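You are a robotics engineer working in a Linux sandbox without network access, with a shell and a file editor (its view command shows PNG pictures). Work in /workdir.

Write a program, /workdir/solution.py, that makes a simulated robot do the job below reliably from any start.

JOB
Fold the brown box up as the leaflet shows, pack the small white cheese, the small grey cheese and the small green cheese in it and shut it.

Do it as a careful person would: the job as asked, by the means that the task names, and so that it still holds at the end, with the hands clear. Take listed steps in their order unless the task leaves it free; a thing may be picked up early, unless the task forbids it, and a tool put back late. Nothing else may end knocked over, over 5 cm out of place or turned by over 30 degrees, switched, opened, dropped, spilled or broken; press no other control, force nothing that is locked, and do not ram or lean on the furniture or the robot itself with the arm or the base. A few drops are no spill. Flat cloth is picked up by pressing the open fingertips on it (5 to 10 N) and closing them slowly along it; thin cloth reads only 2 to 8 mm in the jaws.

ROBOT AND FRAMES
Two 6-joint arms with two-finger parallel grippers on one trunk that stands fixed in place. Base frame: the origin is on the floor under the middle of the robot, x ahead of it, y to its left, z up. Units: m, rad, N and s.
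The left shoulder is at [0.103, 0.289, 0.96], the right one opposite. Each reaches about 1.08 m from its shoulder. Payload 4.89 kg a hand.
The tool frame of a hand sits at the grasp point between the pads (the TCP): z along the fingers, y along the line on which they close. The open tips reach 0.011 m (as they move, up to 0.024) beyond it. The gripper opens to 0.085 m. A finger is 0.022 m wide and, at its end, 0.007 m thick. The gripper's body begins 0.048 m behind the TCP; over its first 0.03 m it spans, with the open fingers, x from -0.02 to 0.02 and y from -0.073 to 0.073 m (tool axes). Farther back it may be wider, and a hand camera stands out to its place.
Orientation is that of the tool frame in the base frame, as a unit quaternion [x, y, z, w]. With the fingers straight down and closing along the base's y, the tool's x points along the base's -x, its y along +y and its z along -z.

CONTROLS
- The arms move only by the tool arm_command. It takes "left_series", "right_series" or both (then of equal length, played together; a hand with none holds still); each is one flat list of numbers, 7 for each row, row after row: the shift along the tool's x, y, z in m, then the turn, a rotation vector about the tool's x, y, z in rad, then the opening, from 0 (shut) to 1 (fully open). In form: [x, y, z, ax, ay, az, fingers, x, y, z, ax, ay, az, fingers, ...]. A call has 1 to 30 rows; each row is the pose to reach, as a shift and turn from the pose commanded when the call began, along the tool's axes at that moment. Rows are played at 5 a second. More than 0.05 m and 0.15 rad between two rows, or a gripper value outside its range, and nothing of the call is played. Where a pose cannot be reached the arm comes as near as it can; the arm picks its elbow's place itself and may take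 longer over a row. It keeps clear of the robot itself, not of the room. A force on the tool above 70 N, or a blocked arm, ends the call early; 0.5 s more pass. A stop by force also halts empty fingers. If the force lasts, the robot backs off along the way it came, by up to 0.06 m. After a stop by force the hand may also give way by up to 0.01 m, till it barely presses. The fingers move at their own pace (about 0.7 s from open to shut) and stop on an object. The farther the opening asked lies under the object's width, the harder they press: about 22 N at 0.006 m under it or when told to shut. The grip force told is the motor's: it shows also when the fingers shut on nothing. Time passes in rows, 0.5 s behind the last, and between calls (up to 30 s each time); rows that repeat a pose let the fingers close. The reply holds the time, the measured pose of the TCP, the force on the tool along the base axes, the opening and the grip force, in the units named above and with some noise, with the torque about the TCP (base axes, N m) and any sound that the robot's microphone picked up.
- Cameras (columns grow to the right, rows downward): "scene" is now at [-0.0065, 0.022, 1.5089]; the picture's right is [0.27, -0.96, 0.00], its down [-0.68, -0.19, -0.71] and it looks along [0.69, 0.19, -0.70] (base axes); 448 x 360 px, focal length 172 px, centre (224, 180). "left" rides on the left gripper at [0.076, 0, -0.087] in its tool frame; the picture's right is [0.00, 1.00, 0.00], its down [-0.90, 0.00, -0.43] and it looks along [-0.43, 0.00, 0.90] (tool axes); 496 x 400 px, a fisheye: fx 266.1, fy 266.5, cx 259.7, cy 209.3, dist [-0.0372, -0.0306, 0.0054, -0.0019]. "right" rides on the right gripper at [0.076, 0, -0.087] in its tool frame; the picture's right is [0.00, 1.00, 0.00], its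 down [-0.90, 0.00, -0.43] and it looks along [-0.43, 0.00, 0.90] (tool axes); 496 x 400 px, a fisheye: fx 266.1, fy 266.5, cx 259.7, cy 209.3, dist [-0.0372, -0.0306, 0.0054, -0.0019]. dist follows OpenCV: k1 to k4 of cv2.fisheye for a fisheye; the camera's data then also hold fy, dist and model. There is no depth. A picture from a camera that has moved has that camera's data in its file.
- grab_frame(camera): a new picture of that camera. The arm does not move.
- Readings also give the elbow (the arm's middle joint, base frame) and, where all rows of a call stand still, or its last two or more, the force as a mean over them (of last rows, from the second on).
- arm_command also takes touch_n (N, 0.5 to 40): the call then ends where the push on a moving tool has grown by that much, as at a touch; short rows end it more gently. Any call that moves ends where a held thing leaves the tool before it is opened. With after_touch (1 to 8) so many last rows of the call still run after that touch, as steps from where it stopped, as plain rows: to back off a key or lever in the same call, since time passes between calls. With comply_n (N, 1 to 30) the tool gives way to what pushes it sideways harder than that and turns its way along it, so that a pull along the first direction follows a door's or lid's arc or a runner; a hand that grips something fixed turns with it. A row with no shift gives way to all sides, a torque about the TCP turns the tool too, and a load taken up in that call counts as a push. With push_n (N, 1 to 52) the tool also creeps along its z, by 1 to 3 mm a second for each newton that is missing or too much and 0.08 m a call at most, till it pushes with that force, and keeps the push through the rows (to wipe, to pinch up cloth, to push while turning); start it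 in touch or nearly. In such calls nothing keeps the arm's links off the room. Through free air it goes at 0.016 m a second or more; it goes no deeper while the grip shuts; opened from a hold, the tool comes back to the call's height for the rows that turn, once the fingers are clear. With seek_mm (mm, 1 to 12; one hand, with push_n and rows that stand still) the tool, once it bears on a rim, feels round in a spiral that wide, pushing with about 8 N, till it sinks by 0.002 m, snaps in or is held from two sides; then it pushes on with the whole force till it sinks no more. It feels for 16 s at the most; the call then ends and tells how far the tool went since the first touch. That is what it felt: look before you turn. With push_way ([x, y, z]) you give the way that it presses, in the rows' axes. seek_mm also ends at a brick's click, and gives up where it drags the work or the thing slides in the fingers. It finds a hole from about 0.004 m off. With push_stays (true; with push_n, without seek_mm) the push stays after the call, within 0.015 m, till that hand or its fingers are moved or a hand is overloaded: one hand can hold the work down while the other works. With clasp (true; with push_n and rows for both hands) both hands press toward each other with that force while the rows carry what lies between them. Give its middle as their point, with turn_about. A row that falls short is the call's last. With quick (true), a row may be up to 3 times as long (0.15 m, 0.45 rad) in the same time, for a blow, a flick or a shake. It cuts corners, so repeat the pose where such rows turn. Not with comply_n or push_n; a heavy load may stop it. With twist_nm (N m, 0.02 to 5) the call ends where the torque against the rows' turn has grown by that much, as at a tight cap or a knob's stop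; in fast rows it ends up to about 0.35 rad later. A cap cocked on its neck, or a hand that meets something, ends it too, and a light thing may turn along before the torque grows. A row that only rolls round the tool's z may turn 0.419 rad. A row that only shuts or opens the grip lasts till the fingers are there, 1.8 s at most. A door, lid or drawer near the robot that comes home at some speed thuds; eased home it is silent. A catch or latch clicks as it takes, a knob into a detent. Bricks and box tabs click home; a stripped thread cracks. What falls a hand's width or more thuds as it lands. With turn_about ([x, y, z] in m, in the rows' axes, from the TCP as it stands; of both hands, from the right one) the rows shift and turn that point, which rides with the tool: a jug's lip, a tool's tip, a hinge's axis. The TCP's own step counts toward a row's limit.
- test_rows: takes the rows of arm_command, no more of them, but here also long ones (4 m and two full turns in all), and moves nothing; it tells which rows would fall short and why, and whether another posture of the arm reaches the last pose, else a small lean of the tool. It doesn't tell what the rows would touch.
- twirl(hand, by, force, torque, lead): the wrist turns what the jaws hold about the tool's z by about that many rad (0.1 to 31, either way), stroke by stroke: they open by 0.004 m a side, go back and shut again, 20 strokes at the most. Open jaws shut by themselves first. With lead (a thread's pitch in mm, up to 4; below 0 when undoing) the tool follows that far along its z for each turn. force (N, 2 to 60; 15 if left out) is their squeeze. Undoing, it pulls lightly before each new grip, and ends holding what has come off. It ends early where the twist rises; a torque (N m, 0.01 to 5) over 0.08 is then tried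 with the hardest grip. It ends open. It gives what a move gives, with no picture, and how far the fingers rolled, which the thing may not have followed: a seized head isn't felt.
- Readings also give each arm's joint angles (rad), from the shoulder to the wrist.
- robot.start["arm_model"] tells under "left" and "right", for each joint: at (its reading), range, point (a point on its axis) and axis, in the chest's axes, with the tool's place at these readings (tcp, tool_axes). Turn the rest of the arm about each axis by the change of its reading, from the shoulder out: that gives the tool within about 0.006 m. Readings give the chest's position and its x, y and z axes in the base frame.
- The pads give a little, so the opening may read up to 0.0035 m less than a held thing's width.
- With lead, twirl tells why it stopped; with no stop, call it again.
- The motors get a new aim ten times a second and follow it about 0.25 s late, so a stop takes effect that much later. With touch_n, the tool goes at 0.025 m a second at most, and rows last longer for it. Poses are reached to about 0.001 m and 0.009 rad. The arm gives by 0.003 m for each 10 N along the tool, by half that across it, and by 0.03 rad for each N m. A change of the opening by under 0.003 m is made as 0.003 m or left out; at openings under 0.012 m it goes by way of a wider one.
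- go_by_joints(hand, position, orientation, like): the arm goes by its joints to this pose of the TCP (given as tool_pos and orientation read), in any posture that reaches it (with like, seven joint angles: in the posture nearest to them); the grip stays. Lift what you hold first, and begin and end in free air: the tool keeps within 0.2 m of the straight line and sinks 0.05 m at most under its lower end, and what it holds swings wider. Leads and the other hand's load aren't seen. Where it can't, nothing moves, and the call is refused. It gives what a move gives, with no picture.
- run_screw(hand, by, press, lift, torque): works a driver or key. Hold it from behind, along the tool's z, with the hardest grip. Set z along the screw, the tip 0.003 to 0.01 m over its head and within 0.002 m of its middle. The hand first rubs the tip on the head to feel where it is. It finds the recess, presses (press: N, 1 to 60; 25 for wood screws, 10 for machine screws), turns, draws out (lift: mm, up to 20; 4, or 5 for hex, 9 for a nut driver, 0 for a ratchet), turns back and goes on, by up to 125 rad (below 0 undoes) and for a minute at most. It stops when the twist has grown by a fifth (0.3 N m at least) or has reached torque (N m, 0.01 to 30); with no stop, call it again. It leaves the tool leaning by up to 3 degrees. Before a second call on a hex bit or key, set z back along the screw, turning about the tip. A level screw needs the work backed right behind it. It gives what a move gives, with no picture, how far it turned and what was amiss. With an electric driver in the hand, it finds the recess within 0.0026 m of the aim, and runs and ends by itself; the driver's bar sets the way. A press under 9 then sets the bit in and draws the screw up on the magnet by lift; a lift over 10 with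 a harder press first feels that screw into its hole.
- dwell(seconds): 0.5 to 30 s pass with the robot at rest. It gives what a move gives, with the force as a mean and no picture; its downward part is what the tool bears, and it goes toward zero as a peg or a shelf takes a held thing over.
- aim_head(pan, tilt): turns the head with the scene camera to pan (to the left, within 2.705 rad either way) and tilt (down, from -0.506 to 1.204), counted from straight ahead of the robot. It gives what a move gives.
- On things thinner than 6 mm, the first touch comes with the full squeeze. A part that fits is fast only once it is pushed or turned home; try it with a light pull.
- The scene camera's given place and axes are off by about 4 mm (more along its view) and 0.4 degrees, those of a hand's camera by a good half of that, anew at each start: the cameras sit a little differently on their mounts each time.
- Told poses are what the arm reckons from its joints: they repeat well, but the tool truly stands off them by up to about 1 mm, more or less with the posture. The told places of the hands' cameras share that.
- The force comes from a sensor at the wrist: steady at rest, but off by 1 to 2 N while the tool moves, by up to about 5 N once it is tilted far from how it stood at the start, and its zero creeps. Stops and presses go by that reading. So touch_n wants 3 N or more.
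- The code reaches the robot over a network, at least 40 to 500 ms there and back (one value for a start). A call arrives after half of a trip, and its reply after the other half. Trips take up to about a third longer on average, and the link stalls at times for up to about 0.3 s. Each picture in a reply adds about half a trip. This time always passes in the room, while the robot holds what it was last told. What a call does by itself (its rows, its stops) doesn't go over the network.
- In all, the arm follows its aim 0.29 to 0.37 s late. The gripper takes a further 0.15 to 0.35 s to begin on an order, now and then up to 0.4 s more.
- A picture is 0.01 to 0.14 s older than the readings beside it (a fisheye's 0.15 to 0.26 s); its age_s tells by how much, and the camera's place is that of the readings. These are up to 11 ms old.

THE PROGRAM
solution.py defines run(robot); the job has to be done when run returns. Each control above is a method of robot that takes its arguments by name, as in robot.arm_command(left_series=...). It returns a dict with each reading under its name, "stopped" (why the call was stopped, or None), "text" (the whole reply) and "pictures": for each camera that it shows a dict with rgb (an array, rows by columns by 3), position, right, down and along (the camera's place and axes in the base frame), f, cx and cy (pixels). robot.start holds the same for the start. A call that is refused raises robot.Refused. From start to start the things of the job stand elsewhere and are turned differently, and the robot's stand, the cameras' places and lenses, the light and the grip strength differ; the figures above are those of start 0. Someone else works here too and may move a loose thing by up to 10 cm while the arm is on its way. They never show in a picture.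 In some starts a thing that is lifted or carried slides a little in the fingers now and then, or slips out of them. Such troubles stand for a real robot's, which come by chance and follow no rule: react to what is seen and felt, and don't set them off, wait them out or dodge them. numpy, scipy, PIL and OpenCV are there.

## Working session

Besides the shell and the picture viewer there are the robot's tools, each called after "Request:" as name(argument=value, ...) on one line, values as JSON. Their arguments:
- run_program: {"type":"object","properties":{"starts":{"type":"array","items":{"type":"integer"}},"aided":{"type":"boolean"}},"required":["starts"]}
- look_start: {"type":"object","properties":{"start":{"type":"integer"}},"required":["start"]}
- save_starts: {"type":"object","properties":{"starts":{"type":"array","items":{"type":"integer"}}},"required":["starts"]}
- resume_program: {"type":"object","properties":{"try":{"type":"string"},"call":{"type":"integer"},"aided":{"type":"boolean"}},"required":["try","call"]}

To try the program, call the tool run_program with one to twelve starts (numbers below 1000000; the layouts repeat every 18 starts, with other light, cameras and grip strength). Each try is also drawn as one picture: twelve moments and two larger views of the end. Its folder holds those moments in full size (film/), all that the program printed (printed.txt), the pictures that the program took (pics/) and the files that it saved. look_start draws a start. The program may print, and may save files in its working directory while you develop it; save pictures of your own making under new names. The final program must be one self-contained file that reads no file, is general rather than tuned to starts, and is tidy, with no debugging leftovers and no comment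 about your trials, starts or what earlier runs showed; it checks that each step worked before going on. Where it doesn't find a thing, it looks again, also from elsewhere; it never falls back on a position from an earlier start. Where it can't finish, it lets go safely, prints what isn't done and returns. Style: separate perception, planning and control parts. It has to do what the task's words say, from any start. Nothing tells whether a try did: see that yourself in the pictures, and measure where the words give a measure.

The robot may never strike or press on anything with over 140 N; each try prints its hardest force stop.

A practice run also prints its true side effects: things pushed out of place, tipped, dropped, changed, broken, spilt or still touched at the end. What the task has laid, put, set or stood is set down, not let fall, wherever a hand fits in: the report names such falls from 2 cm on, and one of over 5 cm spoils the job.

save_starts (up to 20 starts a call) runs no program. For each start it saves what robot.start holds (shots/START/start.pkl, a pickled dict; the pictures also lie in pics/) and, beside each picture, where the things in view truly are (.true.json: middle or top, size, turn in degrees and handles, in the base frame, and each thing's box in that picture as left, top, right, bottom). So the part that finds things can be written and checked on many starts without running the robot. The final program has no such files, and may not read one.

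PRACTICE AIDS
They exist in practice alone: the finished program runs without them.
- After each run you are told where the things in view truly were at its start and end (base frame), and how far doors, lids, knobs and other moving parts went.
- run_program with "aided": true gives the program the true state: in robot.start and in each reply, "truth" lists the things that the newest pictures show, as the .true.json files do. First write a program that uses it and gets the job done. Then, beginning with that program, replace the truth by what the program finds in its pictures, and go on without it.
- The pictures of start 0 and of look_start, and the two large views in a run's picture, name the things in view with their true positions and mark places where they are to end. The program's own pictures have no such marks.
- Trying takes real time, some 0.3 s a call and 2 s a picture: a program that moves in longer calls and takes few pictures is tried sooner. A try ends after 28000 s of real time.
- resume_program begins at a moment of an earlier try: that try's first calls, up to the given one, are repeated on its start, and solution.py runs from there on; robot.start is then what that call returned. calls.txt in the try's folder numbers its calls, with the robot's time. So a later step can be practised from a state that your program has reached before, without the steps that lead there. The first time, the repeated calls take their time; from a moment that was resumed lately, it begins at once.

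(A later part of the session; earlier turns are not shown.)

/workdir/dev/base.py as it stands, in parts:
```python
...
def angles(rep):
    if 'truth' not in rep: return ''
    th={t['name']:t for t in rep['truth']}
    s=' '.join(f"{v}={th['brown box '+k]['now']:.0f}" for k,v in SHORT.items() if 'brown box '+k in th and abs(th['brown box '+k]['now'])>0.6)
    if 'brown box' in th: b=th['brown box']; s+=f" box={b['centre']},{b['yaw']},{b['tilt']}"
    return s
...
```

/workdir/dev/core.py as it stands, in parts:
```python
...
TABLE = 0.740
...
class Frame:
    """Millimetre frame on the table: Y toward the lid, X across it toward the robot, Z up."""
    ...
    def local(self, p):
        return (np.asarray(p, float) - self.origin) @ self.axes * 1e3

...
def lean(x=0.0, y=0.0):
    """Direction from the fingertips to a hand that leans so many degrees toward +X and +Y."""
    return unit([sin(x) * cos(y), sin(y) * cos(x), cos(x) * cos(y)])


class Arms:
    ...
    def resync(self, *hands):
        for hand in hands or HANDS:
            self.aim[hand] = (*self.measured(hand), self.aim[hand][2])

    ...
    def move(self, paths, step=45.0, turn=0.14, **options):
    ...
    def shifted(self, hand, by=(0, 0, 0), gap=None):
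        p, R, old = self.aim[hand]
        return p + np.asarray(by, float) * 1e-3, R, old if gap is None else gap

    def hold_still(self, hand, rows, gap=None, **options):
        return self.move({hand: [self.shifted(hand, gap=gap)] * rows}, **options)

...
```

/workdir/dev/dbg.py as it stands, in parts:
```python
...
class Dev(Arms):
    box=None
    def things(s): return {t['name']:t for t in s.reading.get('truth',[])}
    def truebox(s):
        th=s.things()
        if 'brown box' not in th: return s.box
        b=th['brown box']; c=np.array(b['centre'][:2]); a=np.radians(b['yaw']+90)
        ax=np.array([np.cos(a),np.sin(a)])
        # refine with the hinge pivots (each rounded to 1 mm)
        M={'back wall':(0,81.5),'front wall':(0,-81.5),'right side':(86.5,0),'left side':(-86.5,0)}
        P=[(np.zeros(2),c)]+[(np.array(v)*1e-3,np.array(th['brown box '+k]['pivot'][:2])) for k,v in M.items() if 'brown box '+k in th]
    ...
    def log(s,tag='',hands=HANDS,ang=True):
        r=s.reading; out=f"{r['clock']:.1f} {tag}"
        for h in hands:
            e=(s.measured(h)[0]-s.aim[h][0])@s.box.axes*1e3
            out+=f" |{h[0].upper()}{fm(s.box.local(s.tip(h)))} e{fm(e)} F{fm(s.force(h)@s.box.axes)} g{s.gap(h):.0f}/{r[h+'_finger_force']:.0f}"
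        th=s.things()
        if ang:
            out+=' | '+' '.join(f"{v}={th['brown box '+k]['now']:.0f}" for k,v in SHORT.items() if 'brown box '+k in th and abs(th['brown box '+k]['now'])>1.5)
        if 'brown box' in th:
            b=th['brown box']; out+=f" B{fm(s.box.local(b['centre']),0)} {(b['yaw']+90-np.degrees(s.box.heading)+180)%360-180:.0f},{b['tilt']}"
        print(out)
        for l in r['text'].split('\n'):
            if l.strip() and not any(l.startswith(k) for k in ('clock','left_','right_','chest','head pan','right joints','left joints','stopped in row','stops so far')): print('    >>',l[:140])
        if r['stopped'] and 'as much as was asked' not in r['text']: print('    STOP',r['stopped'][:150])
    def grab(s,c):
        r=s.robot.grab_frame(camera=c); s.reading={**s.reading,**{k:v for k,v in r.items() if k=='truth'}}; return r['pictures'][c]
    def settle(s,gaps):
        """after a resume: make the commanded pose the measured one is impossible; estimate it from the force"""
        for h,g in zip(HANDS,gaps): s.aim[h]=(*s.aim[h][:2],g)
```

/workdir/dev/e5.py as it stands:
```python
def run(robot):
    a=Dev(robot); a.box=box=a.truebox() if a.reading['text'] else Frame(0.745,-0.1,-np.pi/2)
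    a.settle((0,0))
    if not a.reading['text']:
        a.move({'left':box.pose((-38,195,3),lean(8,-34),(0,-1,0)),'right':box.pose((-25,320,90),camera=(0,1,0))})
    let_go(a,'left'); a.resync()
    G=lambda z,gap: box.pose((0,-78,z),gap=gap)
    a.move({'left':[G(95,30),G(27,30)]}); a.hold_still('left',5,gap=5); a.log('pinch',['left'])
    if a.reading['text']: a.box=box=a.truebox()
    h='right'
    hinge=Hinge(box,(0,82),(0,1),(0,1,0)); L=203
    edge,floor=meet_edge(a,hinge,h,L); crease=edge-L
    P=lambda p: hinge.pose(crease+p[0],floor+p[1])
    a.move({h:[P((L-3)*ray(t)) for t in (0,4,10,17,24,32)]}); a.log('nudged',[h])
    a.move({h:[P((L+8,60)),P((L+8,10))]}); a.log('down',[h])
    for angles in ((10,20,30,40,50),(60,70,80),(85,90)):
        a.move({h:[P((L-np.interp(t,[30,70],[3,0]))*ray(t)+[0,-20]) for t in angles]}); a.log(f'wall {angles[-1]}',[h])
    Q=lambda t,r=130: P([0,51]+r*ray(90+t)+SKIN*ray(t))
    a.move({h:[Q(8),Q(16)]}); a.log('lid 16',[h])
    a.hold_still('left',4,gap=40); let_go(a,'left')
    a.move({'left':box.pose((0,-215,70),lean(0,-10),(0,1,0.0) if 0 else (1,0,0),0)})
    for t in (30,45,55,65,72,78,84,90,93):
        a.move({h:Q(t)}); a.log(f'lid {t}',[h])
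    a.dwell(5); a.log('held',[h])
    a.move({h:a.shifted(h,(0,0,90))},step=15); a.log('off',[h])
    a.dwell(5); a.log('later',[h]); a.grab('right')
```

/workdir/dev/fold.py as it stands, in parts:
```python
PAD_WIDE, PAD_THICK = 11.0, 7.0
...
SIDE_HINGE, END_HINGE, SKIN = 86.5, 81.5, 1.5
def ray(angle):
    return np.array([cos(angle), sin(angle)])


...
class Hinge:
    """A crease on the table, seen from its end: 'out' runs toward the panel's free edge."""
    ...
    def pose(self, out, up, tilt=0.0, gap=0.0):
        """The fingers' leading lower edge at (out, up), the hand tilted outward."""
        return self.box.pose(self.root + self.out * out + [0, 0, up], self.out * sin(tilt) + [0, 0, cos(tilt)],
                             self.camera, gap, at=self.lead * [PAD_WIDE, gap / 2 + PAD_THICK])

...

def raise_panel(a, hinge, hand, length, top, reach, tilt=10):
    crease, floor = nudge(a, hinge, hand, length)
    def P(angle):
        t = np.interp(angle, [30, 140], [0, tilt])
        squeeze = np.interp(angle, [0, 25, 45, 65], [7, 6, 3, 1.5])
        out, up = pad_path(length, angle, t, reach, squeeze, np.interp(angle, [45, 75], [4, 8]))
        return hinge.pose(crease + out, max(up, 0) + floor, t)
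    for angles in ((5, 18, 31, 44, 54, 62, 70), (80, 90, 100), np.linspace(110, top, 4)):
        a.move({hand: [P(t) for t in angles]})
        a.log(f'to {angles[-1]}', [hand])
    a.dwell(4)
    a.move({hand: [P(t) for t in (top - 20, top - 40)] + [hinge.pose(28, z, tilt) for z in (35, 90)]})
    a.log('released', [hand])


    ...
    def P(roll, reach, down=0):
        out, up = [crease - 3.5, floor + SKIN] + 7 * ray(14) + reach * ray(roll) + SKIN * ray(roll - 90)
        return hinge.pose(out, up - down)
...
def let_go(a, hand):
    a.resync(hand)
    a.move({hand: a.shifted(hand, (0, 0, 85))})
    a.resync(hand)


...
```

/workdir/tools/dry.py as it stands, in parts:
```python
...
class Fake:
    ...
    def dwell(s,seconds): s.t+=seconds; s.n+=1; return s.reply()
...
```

Request:
resume_program(try="028_start14", call=139, aided=true)

```text
start 14: the program ran to its end; ended at 338 s after 29 calls; force stops 0; side effects: none; picture: runs/029_start14/film.png
truly, at the start (base frame, m): brown box middle [0.775, -0.041, 0.741], turned -177.0 degrees; small white cheese middle [0.955, 0.268, 0.749], turned -139.0 degrees; brown box inside top [0.775, -0.043, 0.743], turned -177.0 degrees; small grey cheese middle [0.643, 0.237, 0.749], turned -159.0 degrees; small green cheese middle [0.941, 0.164, 0.749], turned 173.0 degrees; brown box right lid wing middle [0.684, -0.256, 0.741], turned to 0.0 degrees (shut 90.0, open 0.0); brown box lid middle [0.784, -0.248, 0.741], turned to 0.0 degrees (shut 90.0, open 0.0); brown box right back ear middle [0.669, -0.152, 0.741], turned to 0.0 degrees (shut 90.0, open 0.0); brown box back wall middle [0.78, -0.147, 0.741], turned to -0.0 degrees (shut 90.0, open 0.0); brown box lid flap middle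 [0.789, -0.344, 0.741], turned to 0.0 degrees (shut 90.0, open 0.0); brown box left lid wing middle [0.885, -0.247, 0.741], turned to 0.0 degrees (shut 90.0, open 0.0); brown box right side middle [0.664, -0.046, 0.741], turned to 0.0 degrees (shut 90.0, open 0.0); brown box left back ear middle [0.891, -0.142, 0.741], turned to 0.0 degrees (shut 90.0, open 0.0); brown box left side middle [0.886, -0.036, 0.741], turned to 0.0 degrees (shut 90.0, open 0.0); brown box right front ear middle [0.659, 0.061, 0.741], turned to -0.0 degrees (shut 90.0, open 0.0); brown box front wall middle [0.77, 0.065, 0.741], turned to -0.0 degrees (shut 90.0, open 0.0)
truly, at the end (base frame, m): brown box middle [0.739, -0.096, 0.741], turned 179.0 degrees; small white cheese middle [0.955, 0.268, 0.749], turned -139.0 degrees; brown box inside top [0.739, -0.098, 0.743], turned 179.0 degrees; small grey cheese middle [0.643, 0.237, 0.749], turned -159.0 degrees; small green cheese middle [0.941, 0.164, 0.749], turned 173.0 degrees; brown box wall top middle [0.74, -0.018, 0.791], turned to 76.2 degrees (shut 90.0, open 0.0); brown box inner wall middle [0.74, -0.022, 0.768], turned to 102.7 degrees (shut 90.0, open 0.0); brown box front wall middle [0.741, -0.015, 0.766], turned to 89.6 degrees (shut 90.0, open 0.0); brown box right front ear middle [0.683, -0.017, 0.767], turned to 89.6 degrees (shut 90.0, open 0.0); brown box right side middle [0.652, -0.095, 0.766], turned to 88.7 degrees (shut 90.0, open 0.0); brown box left side middle [0.826, -0.098, 0.766], turned to 88.7 degrees (shut 90.0, open 0.0); brown box right back ear middle [0.678, -0.172, 0.767], turned to 93.0 degrees (shut 90.0, open 0.0); brown box left back ear middle [0.797, -0.175, 0.767], turned to 92.4 degrees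 (shut 90.0, open 0.0); brown box back wall middle [0.737, -0.203, 0.743], turned to 2.8 degrees (shut 90.0, open 0.0); brown box lid middle [0.735, -0.304, 0.748], turned to 0.1 degrees (shut 90.0, open 0.0); brown box right lid wing middle [0.651, -0.304, 0.767], turned to 86.2 degrees (shut 90.0, open 0.0)
truly, parts that move: brown box right lid wing turns from 90 (shut) to 0 (open) degrees: 0 at the start, 0 to 149.1 on the way, 86.2 at the end; brown box lid turns from 90 (shut) to 0 (open) degrees: 0 at the start, -0.2 to 15.1 on the way, 0.1 at the end; brown box right back ear turns from 90 (shut) to 0 (open) degrees: 0 at the start, -0.8 to 162.6 on the way, 93 at the end; brown box back wall turns from 90 (shut) to 0 (open) degrees: -0 at the start, -0.9 to 2.9 on the way, 2.8 at the end; brown box lid flap turns from 90 (shut) to 0 (open) degrees: 0 at the start, 0 to 169.4 on the way, 98.8 at the end; brown box left lid wing turns from 90 (shut) to 0 (open) degrees: 0 at the start, 0 to 147.8 on the way, 85.4 at the end; brown box right side turns from 90 (shut) to 0 (open) degrees: 0 at the start, 0 to 88.9 on the way, 88.7 at the end; brown box left back ear turns from 90 (shut) to 0 (open) degrees: 0 at the start, -0.6 to 161.6 on the way, 92.4 at the end
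,0
305.3 wall 50 |R(-0.2 221.8 134.9) e(-0.3 0.6 0.5) F(0.7 0.2 1.1) g0/26 | Rs=89 Ls=89 Rfe=90 Lfe=90 Lbe=92 fw=90 wt=78 iw=103 flap=99 Rw=86 Lw=85 B(-0 -0 2) 0,0
306.8 wall 80 |R(-0.1 128.1 180.7) e(-0.2 1.2 0.8) F(0.2 0.2 0.4) g0/27 | Rs=89 Ls=89 Rfe=90 Lfe=90 Rbe=93 Lbe=92 fw=90 wt=78 iw=103 bw=3 Lw=85 B(-0 -0 2) 0,0
308.1 wall 90 |R(-0.3 92.2 183.8) e(-0.5 0.6 0.8) F(0.1 0.4 0.4) g0/26 | Rs=89 Ls=89 Rfe=90 Lfe=90 Rbe=93 Lbe=92 fw=90 wt=78 iw=103 bw=3 Lw=85 B(-0 -0 2) 0,0
309.4 lid 16 |R(0.1 57.6 177.1) e(-0.1 0.4 0.7) F(0.3 0.2 0.7) g0/26 | Rs=89 Ls=89 Rfe=90 Lfe=90 Rbe=93 Lbe=92 fw=90 wt=78 iw=103 bw=3 Lw=85 B(-0 -0 2) 0,0
315.7 lid 30 |R(-0.2 28.2 165.0) e(-0.3 0.3 0.7) F(0.2 0.1 0.7) g0/27 | Rs=89 Ls=89 Rfe=90 Lfe=90 Rbe=93 Lbe=92 fw=90 wt=76 iw=103 bw=3 Lw=85 B(-0 -1 1) 0,0
316.8 lid 45 |R(-0.1 1.1 145.5) e(-0.2 0.4 1.5) F(0.4 0.3 0.6) g0/26 | Rs=89 Ls=89 Rfe=90 Lfe=90 Rbe=93 Lbe=92 fw=90 wt=76 iw=103 bw=3 Lw=85 B(-0 -1 1) 0,0
317.9 lid 55 |R(0.4 -13.3 128.4) e(0.3 0.7 1.6) F(0.2 0.3 0.8) g0/27 | Rs=89 Ls=89 Rfe=90 Lfe=90 Rbe=93 Lbe=92 fw=90 wt=76 iw=103 bw=3 Rw=86 B(-0 -1 1) 0,0
319.0 lid 65 |R(0.1 -25.0 108.6) e(-0.0 0.6 1.3) F(0.1 0.2 1.0) g0/27 | Rs=89 Ls=89 Rfe=90 Lfe=90 Rbe=93 Lbe=92 fw=90 wt=76 iw=103 bw=3 Rw=86 B(-0 -1 1) 0,0
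320.1 lid 72 |R(0.2 -31.0 94.2) e(0.1 0.6 1.6) F(0.7 0.2 0.9) g0/26 | Rs=89 Ls=89 Rfe=90 Lfe=90 Rbe=93 Lbe=92 fw=90 wt=76 iw=103 bw=3 Rw=86 B(-0 -1 1) 0,0
321.1 lid 78 |R(0.8 -35.2 81.0) e(0.7 0.1 1.5) F(0.5 0.2 1.2) g0/26 | Rs=89 Ls=89 Rfe=90 Lfe=90 Rbe=93 Lbe=92 fw=90 wt=76 iw=103 bw=3 Rw=86 B(-0 -1 1) 0,0
322.2 lid 84 |R(0.5 -37.1 67.3) e(0.4 0.4 1.2) F(0.2 0.0 1.3) g0/26 | Rs=89 Ls=89 Rfe=90 Lfe=90 Rbe=93 Lbe=92 fw=90 wt=76 iw=103 bw=3 Rw=86 B(-0 -1 1) 0,0
323.3 lid 90 |R(0.5 -38.4 54.6) e(0.3 0.0 2.1) F(-0.1 0.4 1.0) g0/27 | Rs=89 Ls=89 Rfe=90 Lfe=90 Rbe=93 Lbe=92 fw=90 wt=76 iw=103 bw=3 Rw=86 B(-0 -1 1) 0,0
324.4 lid 93 |R(0.4 -38.3 46.9) e(0.3 0.0 1.2) F(0.1 0.4 1.2) g0/27 | Rs=89 Ls=89 Rfe=90 Lfe=90 Rbe=93 Lbe=92 fw=90 wt=76 iw=103 bw=3 Rw=86 B(-0 -1 1) 0,0
330.1 held |R(0.4 -38.3 47.0) e(0.3 0.0 1.3) F(0.4 0.4 1.1) g0/27 | Rs=89 Ls=89 Rfe=90 Lfe=90 Rbe=93 Lbe=92 fw=90 wt=76 iw=103 bw=3 Rw=86 B(-0 -1 1) 0,0
332.2 off |R(0.2 -38.3 137.4) e(0.1 0.0 1.7) F(0.6 0.4 0.9) g0/27 | Rs=89 Ls=89 Rfe=90 Lfe=90 Rbe=93 Lbe=92 fw=90 wt=76 iw=103 bw=3 Rw=86 B(-0 -1 1) 0,0
337.9 later |R(0.3 -38.3 137.1) e(0.2 0.0 1.4) F(0.6 0.2 0.7) g0/27 | Rs=89 Ls=89 Rfe=90 Lfe=90 Rbe=93 Lbe=92 fw=90 wt=76 iw=103 bw=3 Rw=86 B(-0 -1 1) 0,0
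```

```bash
cd /workdir; head -5 runs/029_start14/printed.txt | cut -c1-220;  sed -n '139,152p' runs/029_start14/calls.txt | tr '\n' ';'
```

```text
293.1 pinch |L(-0.1 -77.6 26.5) e(-0.2 0.3 0.3) F(0.4 -0.3 0.6) g10/22 | Rs=89 Ls=89 Rfe=90 Lfe=90 Rbe=93 Lbe=92 fw=90 wt=78 iw=102 flap=99 Lw=85 B(1 1 2) 0,0
299.7 edge True True floor -0.0 out 201.7 |R(0.9 294.7 0.9) e(0.0 0.0 0.0) F(-0.1 1.0 0.9) g0/23 | Rs=89 Ls=89 Rfe=90 Lfe=90 Lbe=92 fw=90 wt=78 iw=102 flap=99 Rw=86 Lw=85 B(-0 -1 2) 0,0
301.8 nudged |R(-0.1 262.4 106.2) e(-0.2 1.1 0.2) F(0.5 2.7 1.1) g0/23 | Rs=89 Ls=89 Rfe=90 Lfe=90 Lbe=92 fw=90 wt=78 iw=102 lid=15 flap=99 Rw=86 Lw=85 B(-0 -1 2) 0,0
303.5 down |R(-0.4 302.7 10.1) e(-0.5 0.1 0.1) F(0.4 0.3 0.7) g0/26 | Rs=89 Ls=89 Rfe=90 Lfe=90 Lbe=92 fw=90 wt=78 iw=102 flap=98 Rw=86 Lw=85 B(-0 -0 2) 0,0
305.3 wall 50 |R(-0.2 221.8 134.9) e(-0.3 0.6 0.5) F(0.7 0.2 1.1) g0/26 | Rs=89 Ls=89 Rfe=90 Lfe=90 Lbe=92 fw=90 wt=78 iw=103 flap=99 Rw=86 Lw=85 B(-0 -0 2) 0,0
139 285.0 s arm_command;140 286.3 s arm_command;141 290.6 s arm_command;142 293.1 s arm_command;143 294.8 s arm_command;144 296.2 s arm_command;145 298.2 s arm_command;146 299.7 s arm_command;147 301.8 s arm_command;148 303.5 s arm_command;149 305.3 s arm_command;150 306.8 s arm_command;151 308.1 s arm_command;152 309.4 s arm_command;
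```

```bash
cd /workdir; python3 - <<'EOF'
s=open('dev/e5.py').read()
s=s.replace("for t in (0,4,10,17,24,32)]}); a.log('nudged',[h])","for t in (0,4,10,17,24,32,40,48)]}); a.log('nudged',[h])")
s=s.replace("a.move({h:[P((L+8,60)),P((L+8,10))]})","a.move({h:[P((L+3)*ray(t)) for t in (36,24,12)]+[P((L+8,10))]})")
s=s.replace("    let_go(a,'left'); a.resync()\n    G=lambda z,gap: box.pose((0,-78,z),gap=gap)\n    a.move({'left':[G(95,30),G(27,30)]}); a.hold_still('left',5,gap=5); a.log('pinch',['left'])\n","    a.settle((5,0)); a.grab('scene')\n")
s=s.replace("(30,45,55,65,72,78,84,90,93)","(35,50,62,72,80,90,93)")
open('dev/e5.py','w').write(s)
s=open('dev/dbg.py').read()
s=s.replace("""if 'brown box '+k in th and abs(th['brown box '+k]['now'])>1.5)""","""if 'brown box '+k in th and abs(th['brown box '+k]['now'])>1.5 and (s.only is None or v in s.only))""").replace("    box=None\n","    box=None; only=None\n")
open('dev/dbg.py','w').write(s)
EOF
sed -i "s/    a.settle((5,0)); a.grab('scene')/    a.settle((5,0)); a.grab('scene'); a.only='bw lid flap Rw Lw Rbe'.split()/" dev/e5.py; ./mk dev/fold.py dev/e5.py
```

```text
(no output)
```

Request:
resume_program(try="029_start14", call=142, aided=true)

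```text
start 14: the program ran to its end; ended at 337 s after 25 calls; force stops 0; side effects: none; picture: runs/030_start14/film.png
truly, at the start (base frame, m): brown box middle [0.775, -0.041, 0.741], turned -177.0 degrees; small white cheese middle [0.955, 0.268, 0.749], turned -139.0 degrees; brown box inside top [0.775, -0.043, 0.743], turned -177.0 degrees; small grey cheese middle [0.643, 0.237, 0.749], turned -159.0 degrees; small green cheese middle [0.941, 0.164, 0.749], turned 173.0 degrees; brown box right lid wing middle [0.684, -0.256, 0.741], turned to 0.0 degrees (shut 90.0, open 0.0); brown box lid middle [0.784, -0.248, 0.741], turned to 0.0 degrees (shut 90.0, open 0.0); brown box right back ear middle [0.669, -0.152, 0.741], turned to 0.0 degrees (shut 90.0, open 0.0); brown box back wall middle [0.78, -0.147, 0.741], turned to -0.0 degrees (shut 90.0, open 0.0); brown box lid flap middle [0.789, -0.344, 0.741], turned to 0.0 degrees (shut 90.0, open 0.0); brown box left lid wing middle [0.885, -0.247, 0.741], turned to 0.0 degrees (shut 90.0, open 0.0); brown box right side middle [0.664, -0.046, 0.741], turned to 0.0 degrees (shut 90.0, open 0.0); brown box left back ear middle [0.891, -0.142, 0.741], turned to 0.0 degrees (shut 90.0, open 0.0); brown box left side middle [0.886, -0.036, 0.741], turned to 0.0 degrees (shut 90.0, open 0.0); brown box right front ear middle [0.659, 0.061, 0.741], turned to -0.0 degrees (shut 90.0, open 0.0); brown box front wall middle [0.77, 0.065, 0.741], turned to -0.0 degrees (shut 90.0, open 0.0)
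truly, at the end (base frame, m): brown box middle [0.741, 0.08, 0.741], turned 179.0 degrees; small white cheese middle [0.955, 0.268, 0.749], turned -139.0 degrees; brown box inside top [0.741, 0.078, 0.743], turned 179.0 degrees; small grey cheese middle [0.643, 0.237, 0.749], turned -159.0 degrees; small green cheese middle [0.941, 0.164, 0.749], turned 173.0 degrees; brown box wall top middle [0.742, 0.158, 0.791], turned to 76.0 degrees (shut 90.0, open 0.0); brown box inner wall middle [0.742, 0.154, 0.768], turned to 103.0 degrees (shut 90.0, open 0.0); brown box lid flap middle [0.738, -0.149, 0.874], turned to 99.1 degrees (shut 90.0, open 0.0); brown box lid middle [0.739, -0.105, 0.813], turned to 11.8 degrees (shut 90.0, open 0.0); brown box right lid wing middle [0.655, -0.094, 0.829], turned to 86.2 degrees (shut 90.0, open 0.0); brown box left lid wing middle [0.822, -0.096, 0.829], turned to 85.4 degrees (shut 90.0, open 0.0); brown box left side middle [0.828, 0.078, 0.766], turned to 88.7 degrees (shut 90.0, open 0.0); brown box right side middle [0.654, 0.081, 0.766], turned to 88.7 degrees (shut 90.0, open 0.0); brown box back wall middle [0.74, -0.024, 0.753], turned to 27.5 degrees (shut 90.0, open 0.0); brown box left back ear middle [0.8, 0.002, 0.767], turned to 92.0 degrees (shut 90.0, open 0.0); brown box right back ear middle [0.68, 0.003, 0.767], turned to 92.5 degrees (shut 90.0, open 0.0)
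truly, parts that move: brown box right lid wing turns from 90 (shut) to 0 (open) degrees: 0 at the start, 0 to 86.3 on the way, 86.2 at the end; brown box lid turns from 90 (shut) to 0 (open) degrees: 0 at the start, 0 to 32.7 on the way, 11.8 at the end; brown box right back ear turns from 90 (shut) to 0 (open) degrees: 0 at the start, 0 to 93.1 on the way, 92.5 at the end; brown box back wall turns from 90 (shut) to 0 (open) degrees: -0 at the start, -0.2 to 79.3 on the way, 27.5 at the end; brown box lid flap turns from 90 (shut) to 0 (open) degrees: 0 at the start, 0 to 100.2 on the way, 99.1 at the end; brown box left lid wing turns from 90 (shut) to 0 (open) degrees: 0 at the start, 0 to 85.4 on the way, 85.4 at the end; brown box right side turns from 90 (shut) to 0 (open) degrees: 0 at the start, 0 to 88.7 on the way, 88.7 at the end; brown box left back ear turns from 90 (shut) to 0 (open) degrees: 0 at the start, 0 to 92.5 on the way, 92 at the end
300.1 edge True True floor -0.0 out 201.5 |R(1.1 294.5 1.2) e(0.0 0.0 0.0) F(-0.3 1.0 1.0) g0/23 | Rbe=93 flap=99 Rw=86 Lw=85 B(-0 -1 2) 0,0
302.6 nudged |R(0.1 225.1 147.8) e(0.2 -0.4 -0.8) F(0.3 1.7 0.4) g0/22 | Rbe=93 bw=25 lid=29 flap=99 Rw=86 Lw=85 B(-0 -1 2) 0,0
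304.3 down |R(-0.1 303.1 10.2) e(0.0 0.4 0.2) F(0.4 0.8 0.7) g0/27 | Rbe=93 bw=4 lid=6 flap=98 Rw=86 Lw=85 B(-0 -0 2) 0,0
306.2 wall 50 |R(0.3 221.2 133.4) e(0.3 0.1 -1.0) F(0.2 1.5 0.9) g0/22 | Rbe=93 bw=27 lid=29 flap=98 Rw=86 Lw=85 B(-0 -1 2) 0,0
307.6 wall 80 |R(0.5 126.1 178.7) e(0.5 -0.9 -1.2) F(-0.5 1.2 0.8) g0/23 | Rbe=93 bw=55 lid=33 flap=98 Rw=86 Lw=85 B(-0 -1 2) 0,0
308.9 wall 90 |R(-0.7 91.7 182.2) e(-0.6 0.1 -0.8) F(0.3 1.4 1.1) g0/23 | Rbe=93 bw=67 lid=32 flap=98 Rw=86 Lw=85 B(-0 -0 2) 0,0
310.2 lid 16 |R(-0.1 56.6 175.0) e(-0.1 -0.7 -1.4) F(0.1 1.2 1.3) g0/22 | Rbe=93 bw=79 lid=31 flap=98 Rw=86 Lw=85 B(-0 -0 2) 0,0
316.5 lid 35 |R(0.4 17.9 156.8) e(0.4 -0.4 -1.6) F(0.7 0.2 1.0) g0/27 | Rbe=92 bw=31 lid=12 flap=100 Rw=86 Lw=85 B(1 -177 1) 0,0
317.6 lid 50 |R(0.1 -7.6 134.8) e(0.1 -0.6 -0.9) F(0.2 0.0 0.7) g0/27 | Rbe=92 bw=30 lid=12 flap=99 Rw=86 Lw=85 B(1 -177 1) 0,0
318.7 lid 62 |R(-0.9 -22.7 112.0) e(-0.9 -0.3 -1.4) F(0.3 0.3 1.2) g0/27 | Rbe=92 bw=30 lid=12 flap=99 Rw=86 Lw=85 B(1 -177 1) 0,0
319.8 lid 72 |R(-0.3 -31.7 91.3) e(-0.2 -0.2 -1.3) F(0.4 0.4 1.0) g0/27 | Rbe=92 bw=30 lid=12 flap=99 Rw=86 Lw=85 B(1 -177 1) 0,0
320.9 lid 80 |R(-0.0 -36.3 74.1) e(0.0 -0.2 -1.0) F(0.2 0.2 1.0) g0/26 | Rbe=92 bw=30 lid=12 flap=99 Rw=86 Lw=85 B(1 -177 1) 0,0
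321.9 lid 90 |R(-0.1 -38.8 51.1) e(-0.1 -0.4 -1.4) F(0.0 0.0 1.1) g0/27 | Rbe=92 bw=30 lid=12 flap=99 Rw=86 Lw=85 B(1 -177 1) 0,0
323.0 lid 93 |R(-0.2 -38.8 43.9) e(-0.1 -0.5 -1.8) F(-0.0 0.6 1.5) g0/23 | Rbe=92 bw=28 lid=12 flap=99 Rw=86 Lw=85 B(1 -177 3) 0,1
328.7 held |R(-0.2 -38.8 44.0) e(-0.1 -0.5 -1.7) F(-0.0 0.4 1.3) g0/23 | Rbe=92 bw=28 lid=12 flap=99 Rw=86 Lw=85 B(1 -177 3) 0,1
330.8 off |R(0.2 -38.7 134.3) e(0.3 -0.4 -1.4) F(0.2 0.4 0.2) g0/26 | Rbe=92 bw=28 lid=12 flap=99 Rw=86 Lw=85 B(1 -177 1) 0,0
336.5 later |R(0.2 -38.7 134.2) e(0.3 -0.4 -1.5) F(-0.0 0.4 0.6) g0/27 | Rbe=92 bw=28 lid=12 flap=99 Rw=86 Lw=85 B(1 -177 1) 0,0
```

```bash
cd /workdir; sed -n '147,156p' runs/030_start14/calls.txt | tr '\n' ';'; cat > dev/e5.py <<'EOF'
def run(robot):
    a=Dev(robot); a.box=box=a.truebox() if a.reading['text'] else Frame(0.745,-0.1,-np.pi/2)
    a.settle((5,0)); a.only='bw lid flap Rw Lw Rbe'.split()
    if not a.reading['text']:
        a.move({'left':box.pose((0,-78,27),gap=5),'right':box.pose((0,92,182),camera=(0,1,0))})
    h='right'
    hinge=Hinge(box,(0,82),(0,1),(0,1,0)); L=203
    P=lambda p: hinge.pose(p[0],p[1])
    Q=lambda t,r=130: P([0,51]+r*ray(90+t)+SKIN*ray(t))
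    a.move({h:[Q(10),Q(25)]}); a.dwell(3); a.log('lid 25',[h])
    a.move({h:[Q(10),Q(0)]+[P(183*ray(t)) for t in (75,60,45)]}); a.log('back',[h])
    a.hold_still('left',4,gap=40); let_go(a,'left')
    B=lambda Y,z: box.pose((0,Y,z),lean(0,-12),(0,-1,0),85,at=(-PAD_WIDE,0))
    a.move({'left':[B(-100,110),B(-100,25)]}); a.log('behind',['left'])
    a.move({'left':B(-80,25)}); a.log('stop',['left'])
    a.move({h:[P(183*ray(t)) for t in (60,75,90)]+[Q(15),Q(30)]}); a.log('30',[h])
    for t in (45,55,65,72,80,90,93):
        a.move({h:Q(t)}); a.log(f'lid {t}',[h])
    a.dwell(5); a.log('held')
    a.move({h:a.shifted(h,(0,0,60))},step=15); a.log('off',[h])
    a.dwell(5); a.log('later',[h]); a.grab('right')
EOF
./mk dev/fold.py dev/e5.py; python3 tools/dry.py 14 1
```

```text
147 300.1 s arm_command;148 302.6 s arm_command;149 304.3 s arm_command;150 306.2 s arm_command;151 307.6 s arm_command;152 308.9 s arm_command;153 310.2 s arm_command;154 312.5 s arm_command;155 313.8 s arm_command;156 315.4 s arm_command;calls 20 time 39 worst [ 0.1  0.2 76.8]#13 run:382 ik 0.0r clear 14 w3/palm table 77 Lpalm limit 1.17 r1
#14 run:382 ik 0.0r clear 6 w3/palm table 77 Lpalm limit 1.15 r1
#15 run:382 ik 0.0r clear 2 palm/palm table 77 Lpalm limit 1.12 r1
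#16 run:382 ik 0.0r clear 0 palm/palm table 77 Lpalm limit 1.11 r1
#18 run:384 ik 0.0r clear 3 w3/palm table 77 Lpalm limit 1.13 r1
```

```bash
cd /workdir; sed -i 's/lean(0,-12),(0,-1,0),85/lean(0,-28),(0,-1,0),85/; s/B(-100,25)/B(-100,32)/; s/B(-80,25)/B(-83,32)/; s/P=lambda p: hinge.pose(p\[0\],p\[1\])/P=lambda p,tilt=0: hinge.pose(p[0],p[1],tilt)/; s/SKIN\*ray(t))$/SKIN*ray(t),max(0,t-20)\/6)/' dev/e5.py; ./mk dev/fold.py dev/e5.py; python3 tools/dry.py 14 1
```

```text
calls 20 time 39 worst [ 0.1 35.  64.3]
```

Request:
resume_program(try="030_start14", call=152, aided=true)

```text
start 14: the program ran to its end; ended at 349 s after 19 calls; force stops 0; side effects: cheese box lid is still touched; picture: runs/031_start14/film.png
truly, at the start (base frame, m): brown box middle [0.775, -0.041, 0.741], turned -177.0 degrees; small white cheese middle [0.955, 0.268, 0.749], turned -139.0 degrees; brown box inside top [0.775, -0.043, 0.743], turned -177.0 degrees; small grey cheese middle [0.643, 0.237, 0.749], turned -159.0 degrees; small green cheese middle [0.941, 0.164, 0.749], turned 173.0 degrees; brown box right lid wing middle [0.684, -0.256, 0.741], turned to 0.0 degrees (shut 90.0, open 0.0); brown box lid middle [0.784, -0.248, 0.741], turned to 0.0 degrees (shut 90.0, open 0.0); brown box right back ear middle [0.669, -0.152, 0.741], turned to 0.0 degrees (shut 90.0, open 0.0); brown box back wall middle [0.78, -0.147, 0.741], turned to -0.0 degrees (shut 90.0, open 0.0); brown box lid flap middle [0.789, -0.344, 0.741], turned to 0.0 degrees (shut 90.0, open 0.0); brown box left lid wing middle [0.885, -0.247, 0.741], turned to 0.0 degrees (shut 90.0, open 0.0); brown box right side middle [0.664, -0.046, 0.741], turned to 0.0 degrees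 (shut 90.0, open 0.0); brown box left back ear middle [0.891, -0.142, 0.741], turned to 0.0 degrees (shut 90.0, open 0.0); brown box left side middle [0.886, -0.036, 0.741], turned to 0.0 degrees (shut 90.0, open 0.0); brown box right front ear middle [0.659, 0.061, 0.741], turned to -0.0 degrees (shut 90.0, open 0.0); brown box front wall middle [0.77, 0.065, 0.741], turned to -0.0 degrees (shut 90.0, open 0.0)
truly, at the end (base frame, m): brown box middle [0.739, -0.097, 0.741], turned 179.0 degrees; small grey cheese middle [0.643, 0.237, 0.749], turned -159.0 degrees; small green cheese middle [0.941, 0.164, 0.749], turned 173.0 degrees; brown box wall top middle [0.741, -0.018, 0.791], turned to 75.7 degrees (shut 90.0, open 0.0); brown box lid flap middle [0.74, -0.036, 0.828], turned to 98.6 degrees (shut 90.0, open 0.0); brown box lid middle [0.739, -0.111, 0.819], turned to 73.0 degrees (shut 90.0, open 0.0); brown box right lid wing middle [0.656, -0.1, 0.803], turned to 87.6 degrees (shut 90.0, open 0.0); brown box left lid wing middle [0.822, -0.103, 0.803], turned to 87.6 degrees (shut 90.0, open 0.0); brown box right side middle [0.653, -0.095, 0.766], turned to 89.6 degrees (shut 90.0, open 0.0); brown box left side middle [0.826, -0.098, 0.766], turned to 89.6 degrees (shut 90.0, open 0.0); brown box back wall middle [0.738, -0.18, 0.766], turned to 85.0 degrees (shut 90.0, open 0.0); brown box left back ear middle [0.797, -0.176, 0.766], turned to 89.2 degrees (shut 90.0, open 0.0); box leaflet middle [1.086, -0.142, 0.873], turned -88.0 degrees
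truly, parts that move: brown box right lid wing turns from 90 (shut) to 0 (open) degrees: 0 at the start, 0 to 87.9 on the way, 87.6 at the end; brown box lid turns from 90 (shut) to 0 (open) degrees: 0 at the start, 0 to 92.2 on the way, 73 at the end; brown box right back ear turns from 90 (shut) to 0 (open) degrees: 0 at the start, 0 to 93.1 on the way, 89.3 at the end; brown box back wall turns from 90 (shut) to 0 (open) degrees: -0 at the start, -0.2 to 90.6 on the way, 85 at the end; brown box lid flap turns from 90 (shut) to 0 (open) degrees: 0 at the start, 0 to 100 on the way, 98.6 at the end; brown box left lid wing turns from 90 (shut) to 0 (open) degrees: 0 at the start, 0 to 87.9 on the way, 87.6 at the end; brown box right side turns from 90 (shut) to 0 (open) degrees: 0 at the start, 0 to 89.6 on the way, 89.6 at the end; brown box left back ear turns from 90 (shut) to 0 (open) degrees: 0 at the start, 0 to 92.5 on the way, 89.2 at the end
313.9 lid 25 |R(0.8 38.8 169.8) e(0.8 -0.6 0.5) F(0.2 0.9 1.4) g0/23 | Rbe=93 bw=87 lid=28 flap=98 Rw=86 Lw=85 B(-0 0 2) 0,0
316.4 back |R(0.9 221.7 129.1) e(0.9 -0.6 -0.3) F(0.4 0.1 1.4) g0/26 | Rbe=93 bw=40 lid=13 flap=98 Rw=86 Lw=85 B(-0 0 2) 0,0
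324.0 behind |L(0.3 -110.0 26.7) e(0.3 -0.2 -0.2) F(-0.6 1.3 2.6) g85/0 | Rbe=93 bw=40 lid=13 flap=98 Rw=86 Lw=85 B(-0 -1 1) 0,0
325.1 stop |L(-0.3 -93.2 26.9) e(-0.3 -0.4 -0.0) F(-0.6 0.5 2.4) g85/0 | Rbe=93 bw=40 lid=13 flap=98 Rw=86 Lw=85 B(-0 -1 1) 0,0
327.7 30 |R(0.7 28.3 164.1) e(0.6 -1.0 0.1) F(0.2 1.1 1.3) g0/23 | Rbe=93 bw=91 lid=29 flap=98 Rw=86 Lw=85 B(-0 0 2) 0,0
328.8 lid 45 |R(0.2 1.5 144.0) e(0.2 -0.6 0.9) F(0.6 1.5 1.6) g0/23 | Rbe=93 bw=91 lid=44 flap=98 Rw=86 Lw=85 B(-0 0 2) 0,1
329.9 lid 55 |R(1.0 -13.8 126.1) e(1.0 -1.1 0.4) F(0.2 1.4 1.8) g0/22 | Rbe=93 bw=91 lid=54 flap=98 Rw=86 Lw=86 B(-0 0 3) 0,1
331.0 lid 65 |R(0.4 -25.0 106.2) e(0.4 -0.7 0.3) F(0.3 1.1 1.4) g0/23 | Rbe=93 bw=91 lid=64 flap=98 Rw=87 Lw=87 B(-0 -1 2) 0,0
332.1 lid 72 |R(0.4 -31.1 91.0) e(0.4 -0.9 0.0) F(0.4 1.0 2.1) g0/23 | Rbe=93 bw=91 lid=71 flap=98 Rw=87 Lw=87 B(-0 0 2) 0,0
333.3 lid 80 |R(0.5 -36.1 74.0) e(0.5 -1.1 0.8) F(-0.1 0.6 1.8) g0/22 | Rbe=93 bw=91 lid=79 flap=98 Rw=87 Lw=87 B(-0 0 1) 0,0
334.4 lid 90 |R(0.6 -37.6 51.4) e(0.6 -0.4 1.1) F(0.4 1.2 3.9) g0/23 | Rbe=93 bw=91 lid=91 flap=98 Rw=88 Lw=88 B(-0 0 1) 0,0
335.4 lid 93 |R(0.5 -37.8 48.8) e(0.5 -0.7 5.5) F(3.2 1.3 11.3) g0/23 | Rbe=93 bw=91 lid=92 flap=99 Rw=88 Lw=88 B(-0 0 1) 0,0
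341.2 held |L(-0.0 -93.0 27.0) e(-0.0 -0.2 0.1) F(-0.6 1.3 2.2) g85/0 |R(0.4 -37.9 48.8) e(0.4 -0.8 5.5) F(2.6 0.8 11.3) g0/23 | Rbe=93 bw=91 lid=92 flap=100 Rw=88 Lw=88 B(-0 0 1) 0,0
343.1 off |R(0.7 -37.6 103.6) e(0.7 -0.4 0.3) F(0.5 0.0 0.2) g0/27 | Rbe=89 bw=85 lid=73 flap=99 Rw=88 Lw=88 B(-0 0 1) 0,0
348.8 later |R(0.6 -37.6 103.7) e(0.6 -0.4 0.4) F(0.3 0.1 0.5) g0/23 | Rbe=89 bw=85 lid=73 flap=99 Rw=88 Lw=88 B(-0 0 1) 0,0
```

```bash
cd /workdir
sed -n '126,130p' runs/028_start14/calls.txt | tr '\n' ';'
python3 - <<'EOF'
s=open('dev/fold.py').read()
s=s.replace("def raise_panel(a, hinge, hand, length, top, reach, tilt=10):","def raise_panel(a, hinge, hand, length, top, reach, tilt=10, hold=4):")
s=s.replace("""    for angles in ((5, 18, 31, 44, 54, 62, 70), (80, 90, 100), np.linspace(110, top, 4)):
        a.move({hand: [P(t) for t in angles]})
        a.log(f'to {angles[-1]}', [hand])
    a.dwell(4)
""","""    a.move({hand: [P(t) for t in (5, 18, 31, 44, 54, 62, *np.arange(70, top - 5, 12), top)]})
    a.log(f'to {top}', [hand])
    if hold:
        a.dwell(hold)
""")
s=s.replace("hinge.pose(28, z, tilt) for z in (35, 90)","hinge.pose(34, z, tilt) for z in (35, 90)")
open('dev/fold.py','w').write(s)
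EOF
cat > dev/e5.py <<'EOF'
def raise_back(a,box):
    G=lambda z,gap: box.pose((0,-78,z),gap=gap)
    a.move({'left':[G(95,30),G(27,30)]}); a.hold_still('left',5,gap=5); a.log('pinch',['left'])
    h='right'
    hinge=Hinge(box,(0,82),(0,1),(0,1,0))
    P=lambda p: hinge.pose(p[0],max(p[1],1.5))
    a.move({h:[P((240,80)),P((240,1.5))]})
    a.move({h:[P(r*ray(t)) for t,r in ((0,213),(5,210),(12,206),(20,203),(30,201),(40,200),(50,199))]}); a.log('50',[h])
    a.move({h:[P(199*ray(t)-[0,d]) for t,d in ((60,6),(70,14),(80,20),(90,22))]}); a.log('90',[h])
    Q=lambda t,r=128: P([0,51]+r*ray(90+t)+SKIN*ray(t))
    a.move({h:[Q(12),Q(28)]}); a.log('lid 28',[h]); a.dwell(3)
    a.move({h:[Q(10),Q(0)]+[P(180*ray(t)) for t in (75,60,45)]+[P((170,135)),P((170,230))]}); a.log('back',[h])
    a.hold_still('left',4,gap=40); let_go(a,'left')
def pack(a,box):
    th=a.things(); h='left'
    spots=[((-38,-10),(1,0,0)),((38,-10),(1,0,0)),((0,42),(0,-1,0))]
    C=[(0.955,0.268),(0.643,0.237),(0.941,0.164)]
    for c,(spot,cam) in zip(C,spots):
        p=box.local([*c,TABLE])
        G=lambda q,z,gap: box.pose((q[0],q[1],z),camera=cam,gap=gap)
        a.move({h:[G(p,100,75),G(p,6,75)]})
        for g in (57,54,51):
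            a.move({h:[G(p,6,g)]*4}); a.log(f'gap {g}',[h],False)
        a.move({h:[G(p,75,51),G(spot,75,51),G(spot,16,51)]})
        a.move({h:G(spot,7,51)},touch_n=3); a.log('set',[h],False)
        a.hold_still(h,4,gap=62); a.move({h:a.shifted(h,(0,0,90))})
def shut(a,box):
    h='right'
    hinge=Hinge(box,(0,82),(0,1),(0,1,0))
    P=lambda p,tilt=0: hinge.pose(p[0],p[1],tilt)
    Q=lambda t,r=125: P([0,51]+r*ray(90+t)+SKIN*ray(t),max(0,t-10)/2.5)
    B=lambda Y,z,t=33: box.pose((0,Y,z),lean(0,-t),(0,-1,0),85,at=(-PAD_WIDE,0))
    a.move({'left':[B(-100,110),B(-100,32),B(-83,32)],h:[P((170,135)),P((165,110)),P((165,110))]})
    a.move({h:[P(178*ray(t)) for t in (50,62,76,90)]+[Q(15),Q(30)]}); a.log('30',[h])
    a.move({h:[Q(42),Q(54),Q(66)]}); a.log('66',[h])
    def C(psi,f,t,over=0,r=24):
        p=np.array([82,51])+152*ray(psi)+r*ray(psi+f)+(SKIN-over)*ray(psi+f-90)
        return B(p[0],p[1],t)
    a.move({'left':[B(-115,40),B(-115,110),C(156,53,33,-10),C(158,55,33)]}); a.log('taken over')
    R=lambda Y,z: box.pose((0,Y,z),lean(0,8),(0,1,0),85,at=(-PAD_WIDE,0))
    a.move({h:[a.shifted(h,(0,0,15)),R(100,110),R(100,40),R(83,40)]}); a.log('behind')
    for psi,f,t,over in ((160,70,25,1),(160,90,15,3),(160,106,10,5),(165,102,10,5),(169,98,10,5)):
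        a.move({'left':C(psi,f,t,over)}); a.log(f'{psi} {f}')
    a.move({'left':[B(-85,60,10),B(-85,100,10)]}); a.log('flap let go',['left'])
    a.move({'left':[B(-45,100,10),B(-45,65,10)]}); a.log('down',['left'])
    a.move({'left':B(-45,48,10)}); a.log('home',['left'])
    a.dwell(6)
    a.move({'left':B(-45,150,10),h:[R(100,45),R(100,150)]}); a.log('off',[h])
    for k in range(2): a.dwell(10); a.log('later',[h])
    a.grab('right')
def run(robot):
    a=Dev(robot); a.box=box=a.truebox() if a.reading['text'] else Frame(0.745,-0.1,-np.pi/2)
    a.settle((0,0)); a.only='bw lid flap Rw Lw Rbe'.split()
    if not a.reading['text']:
        a.move({'left':box.pose((-38,195,3),lean(8,-34),(0,-1,0)),'right':box.pose((130,300,100))})
    raise_panel(a,Hinge(box,(-25,283.3),(0,1),(0,1,0)),'right',40.4,102,28,tilt=10,hold=0)
    let_go(a,'left')
    if a.reading['text']: a.box=box=a.truebox()
    raise_back(a,box)
    pack(a,box)
    if a.reading['text']: a.grab('scene'); a.box=box=a.truebox()
    shut(a,box)
EOF
./mk dev/fold.py dev/e5.py; python3 tools/dry.py 14 1
```

```text
126 258.7 s dwell;127 260.6 s arm_command;128 262.1 s arm_command;129 265.9 s arm_command;130 267.5 s arm_command;calls 62 time 134 worst [34.1 27.  37.8]#37 pack:385 ik 34.1l clear 207 w3/w3 table 66 Lpalm limit 0.00 l2
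#41 pack:388 ik 0.1l clear 137 w3/w3 table 82 Lpalm limit 0.06 l2
```

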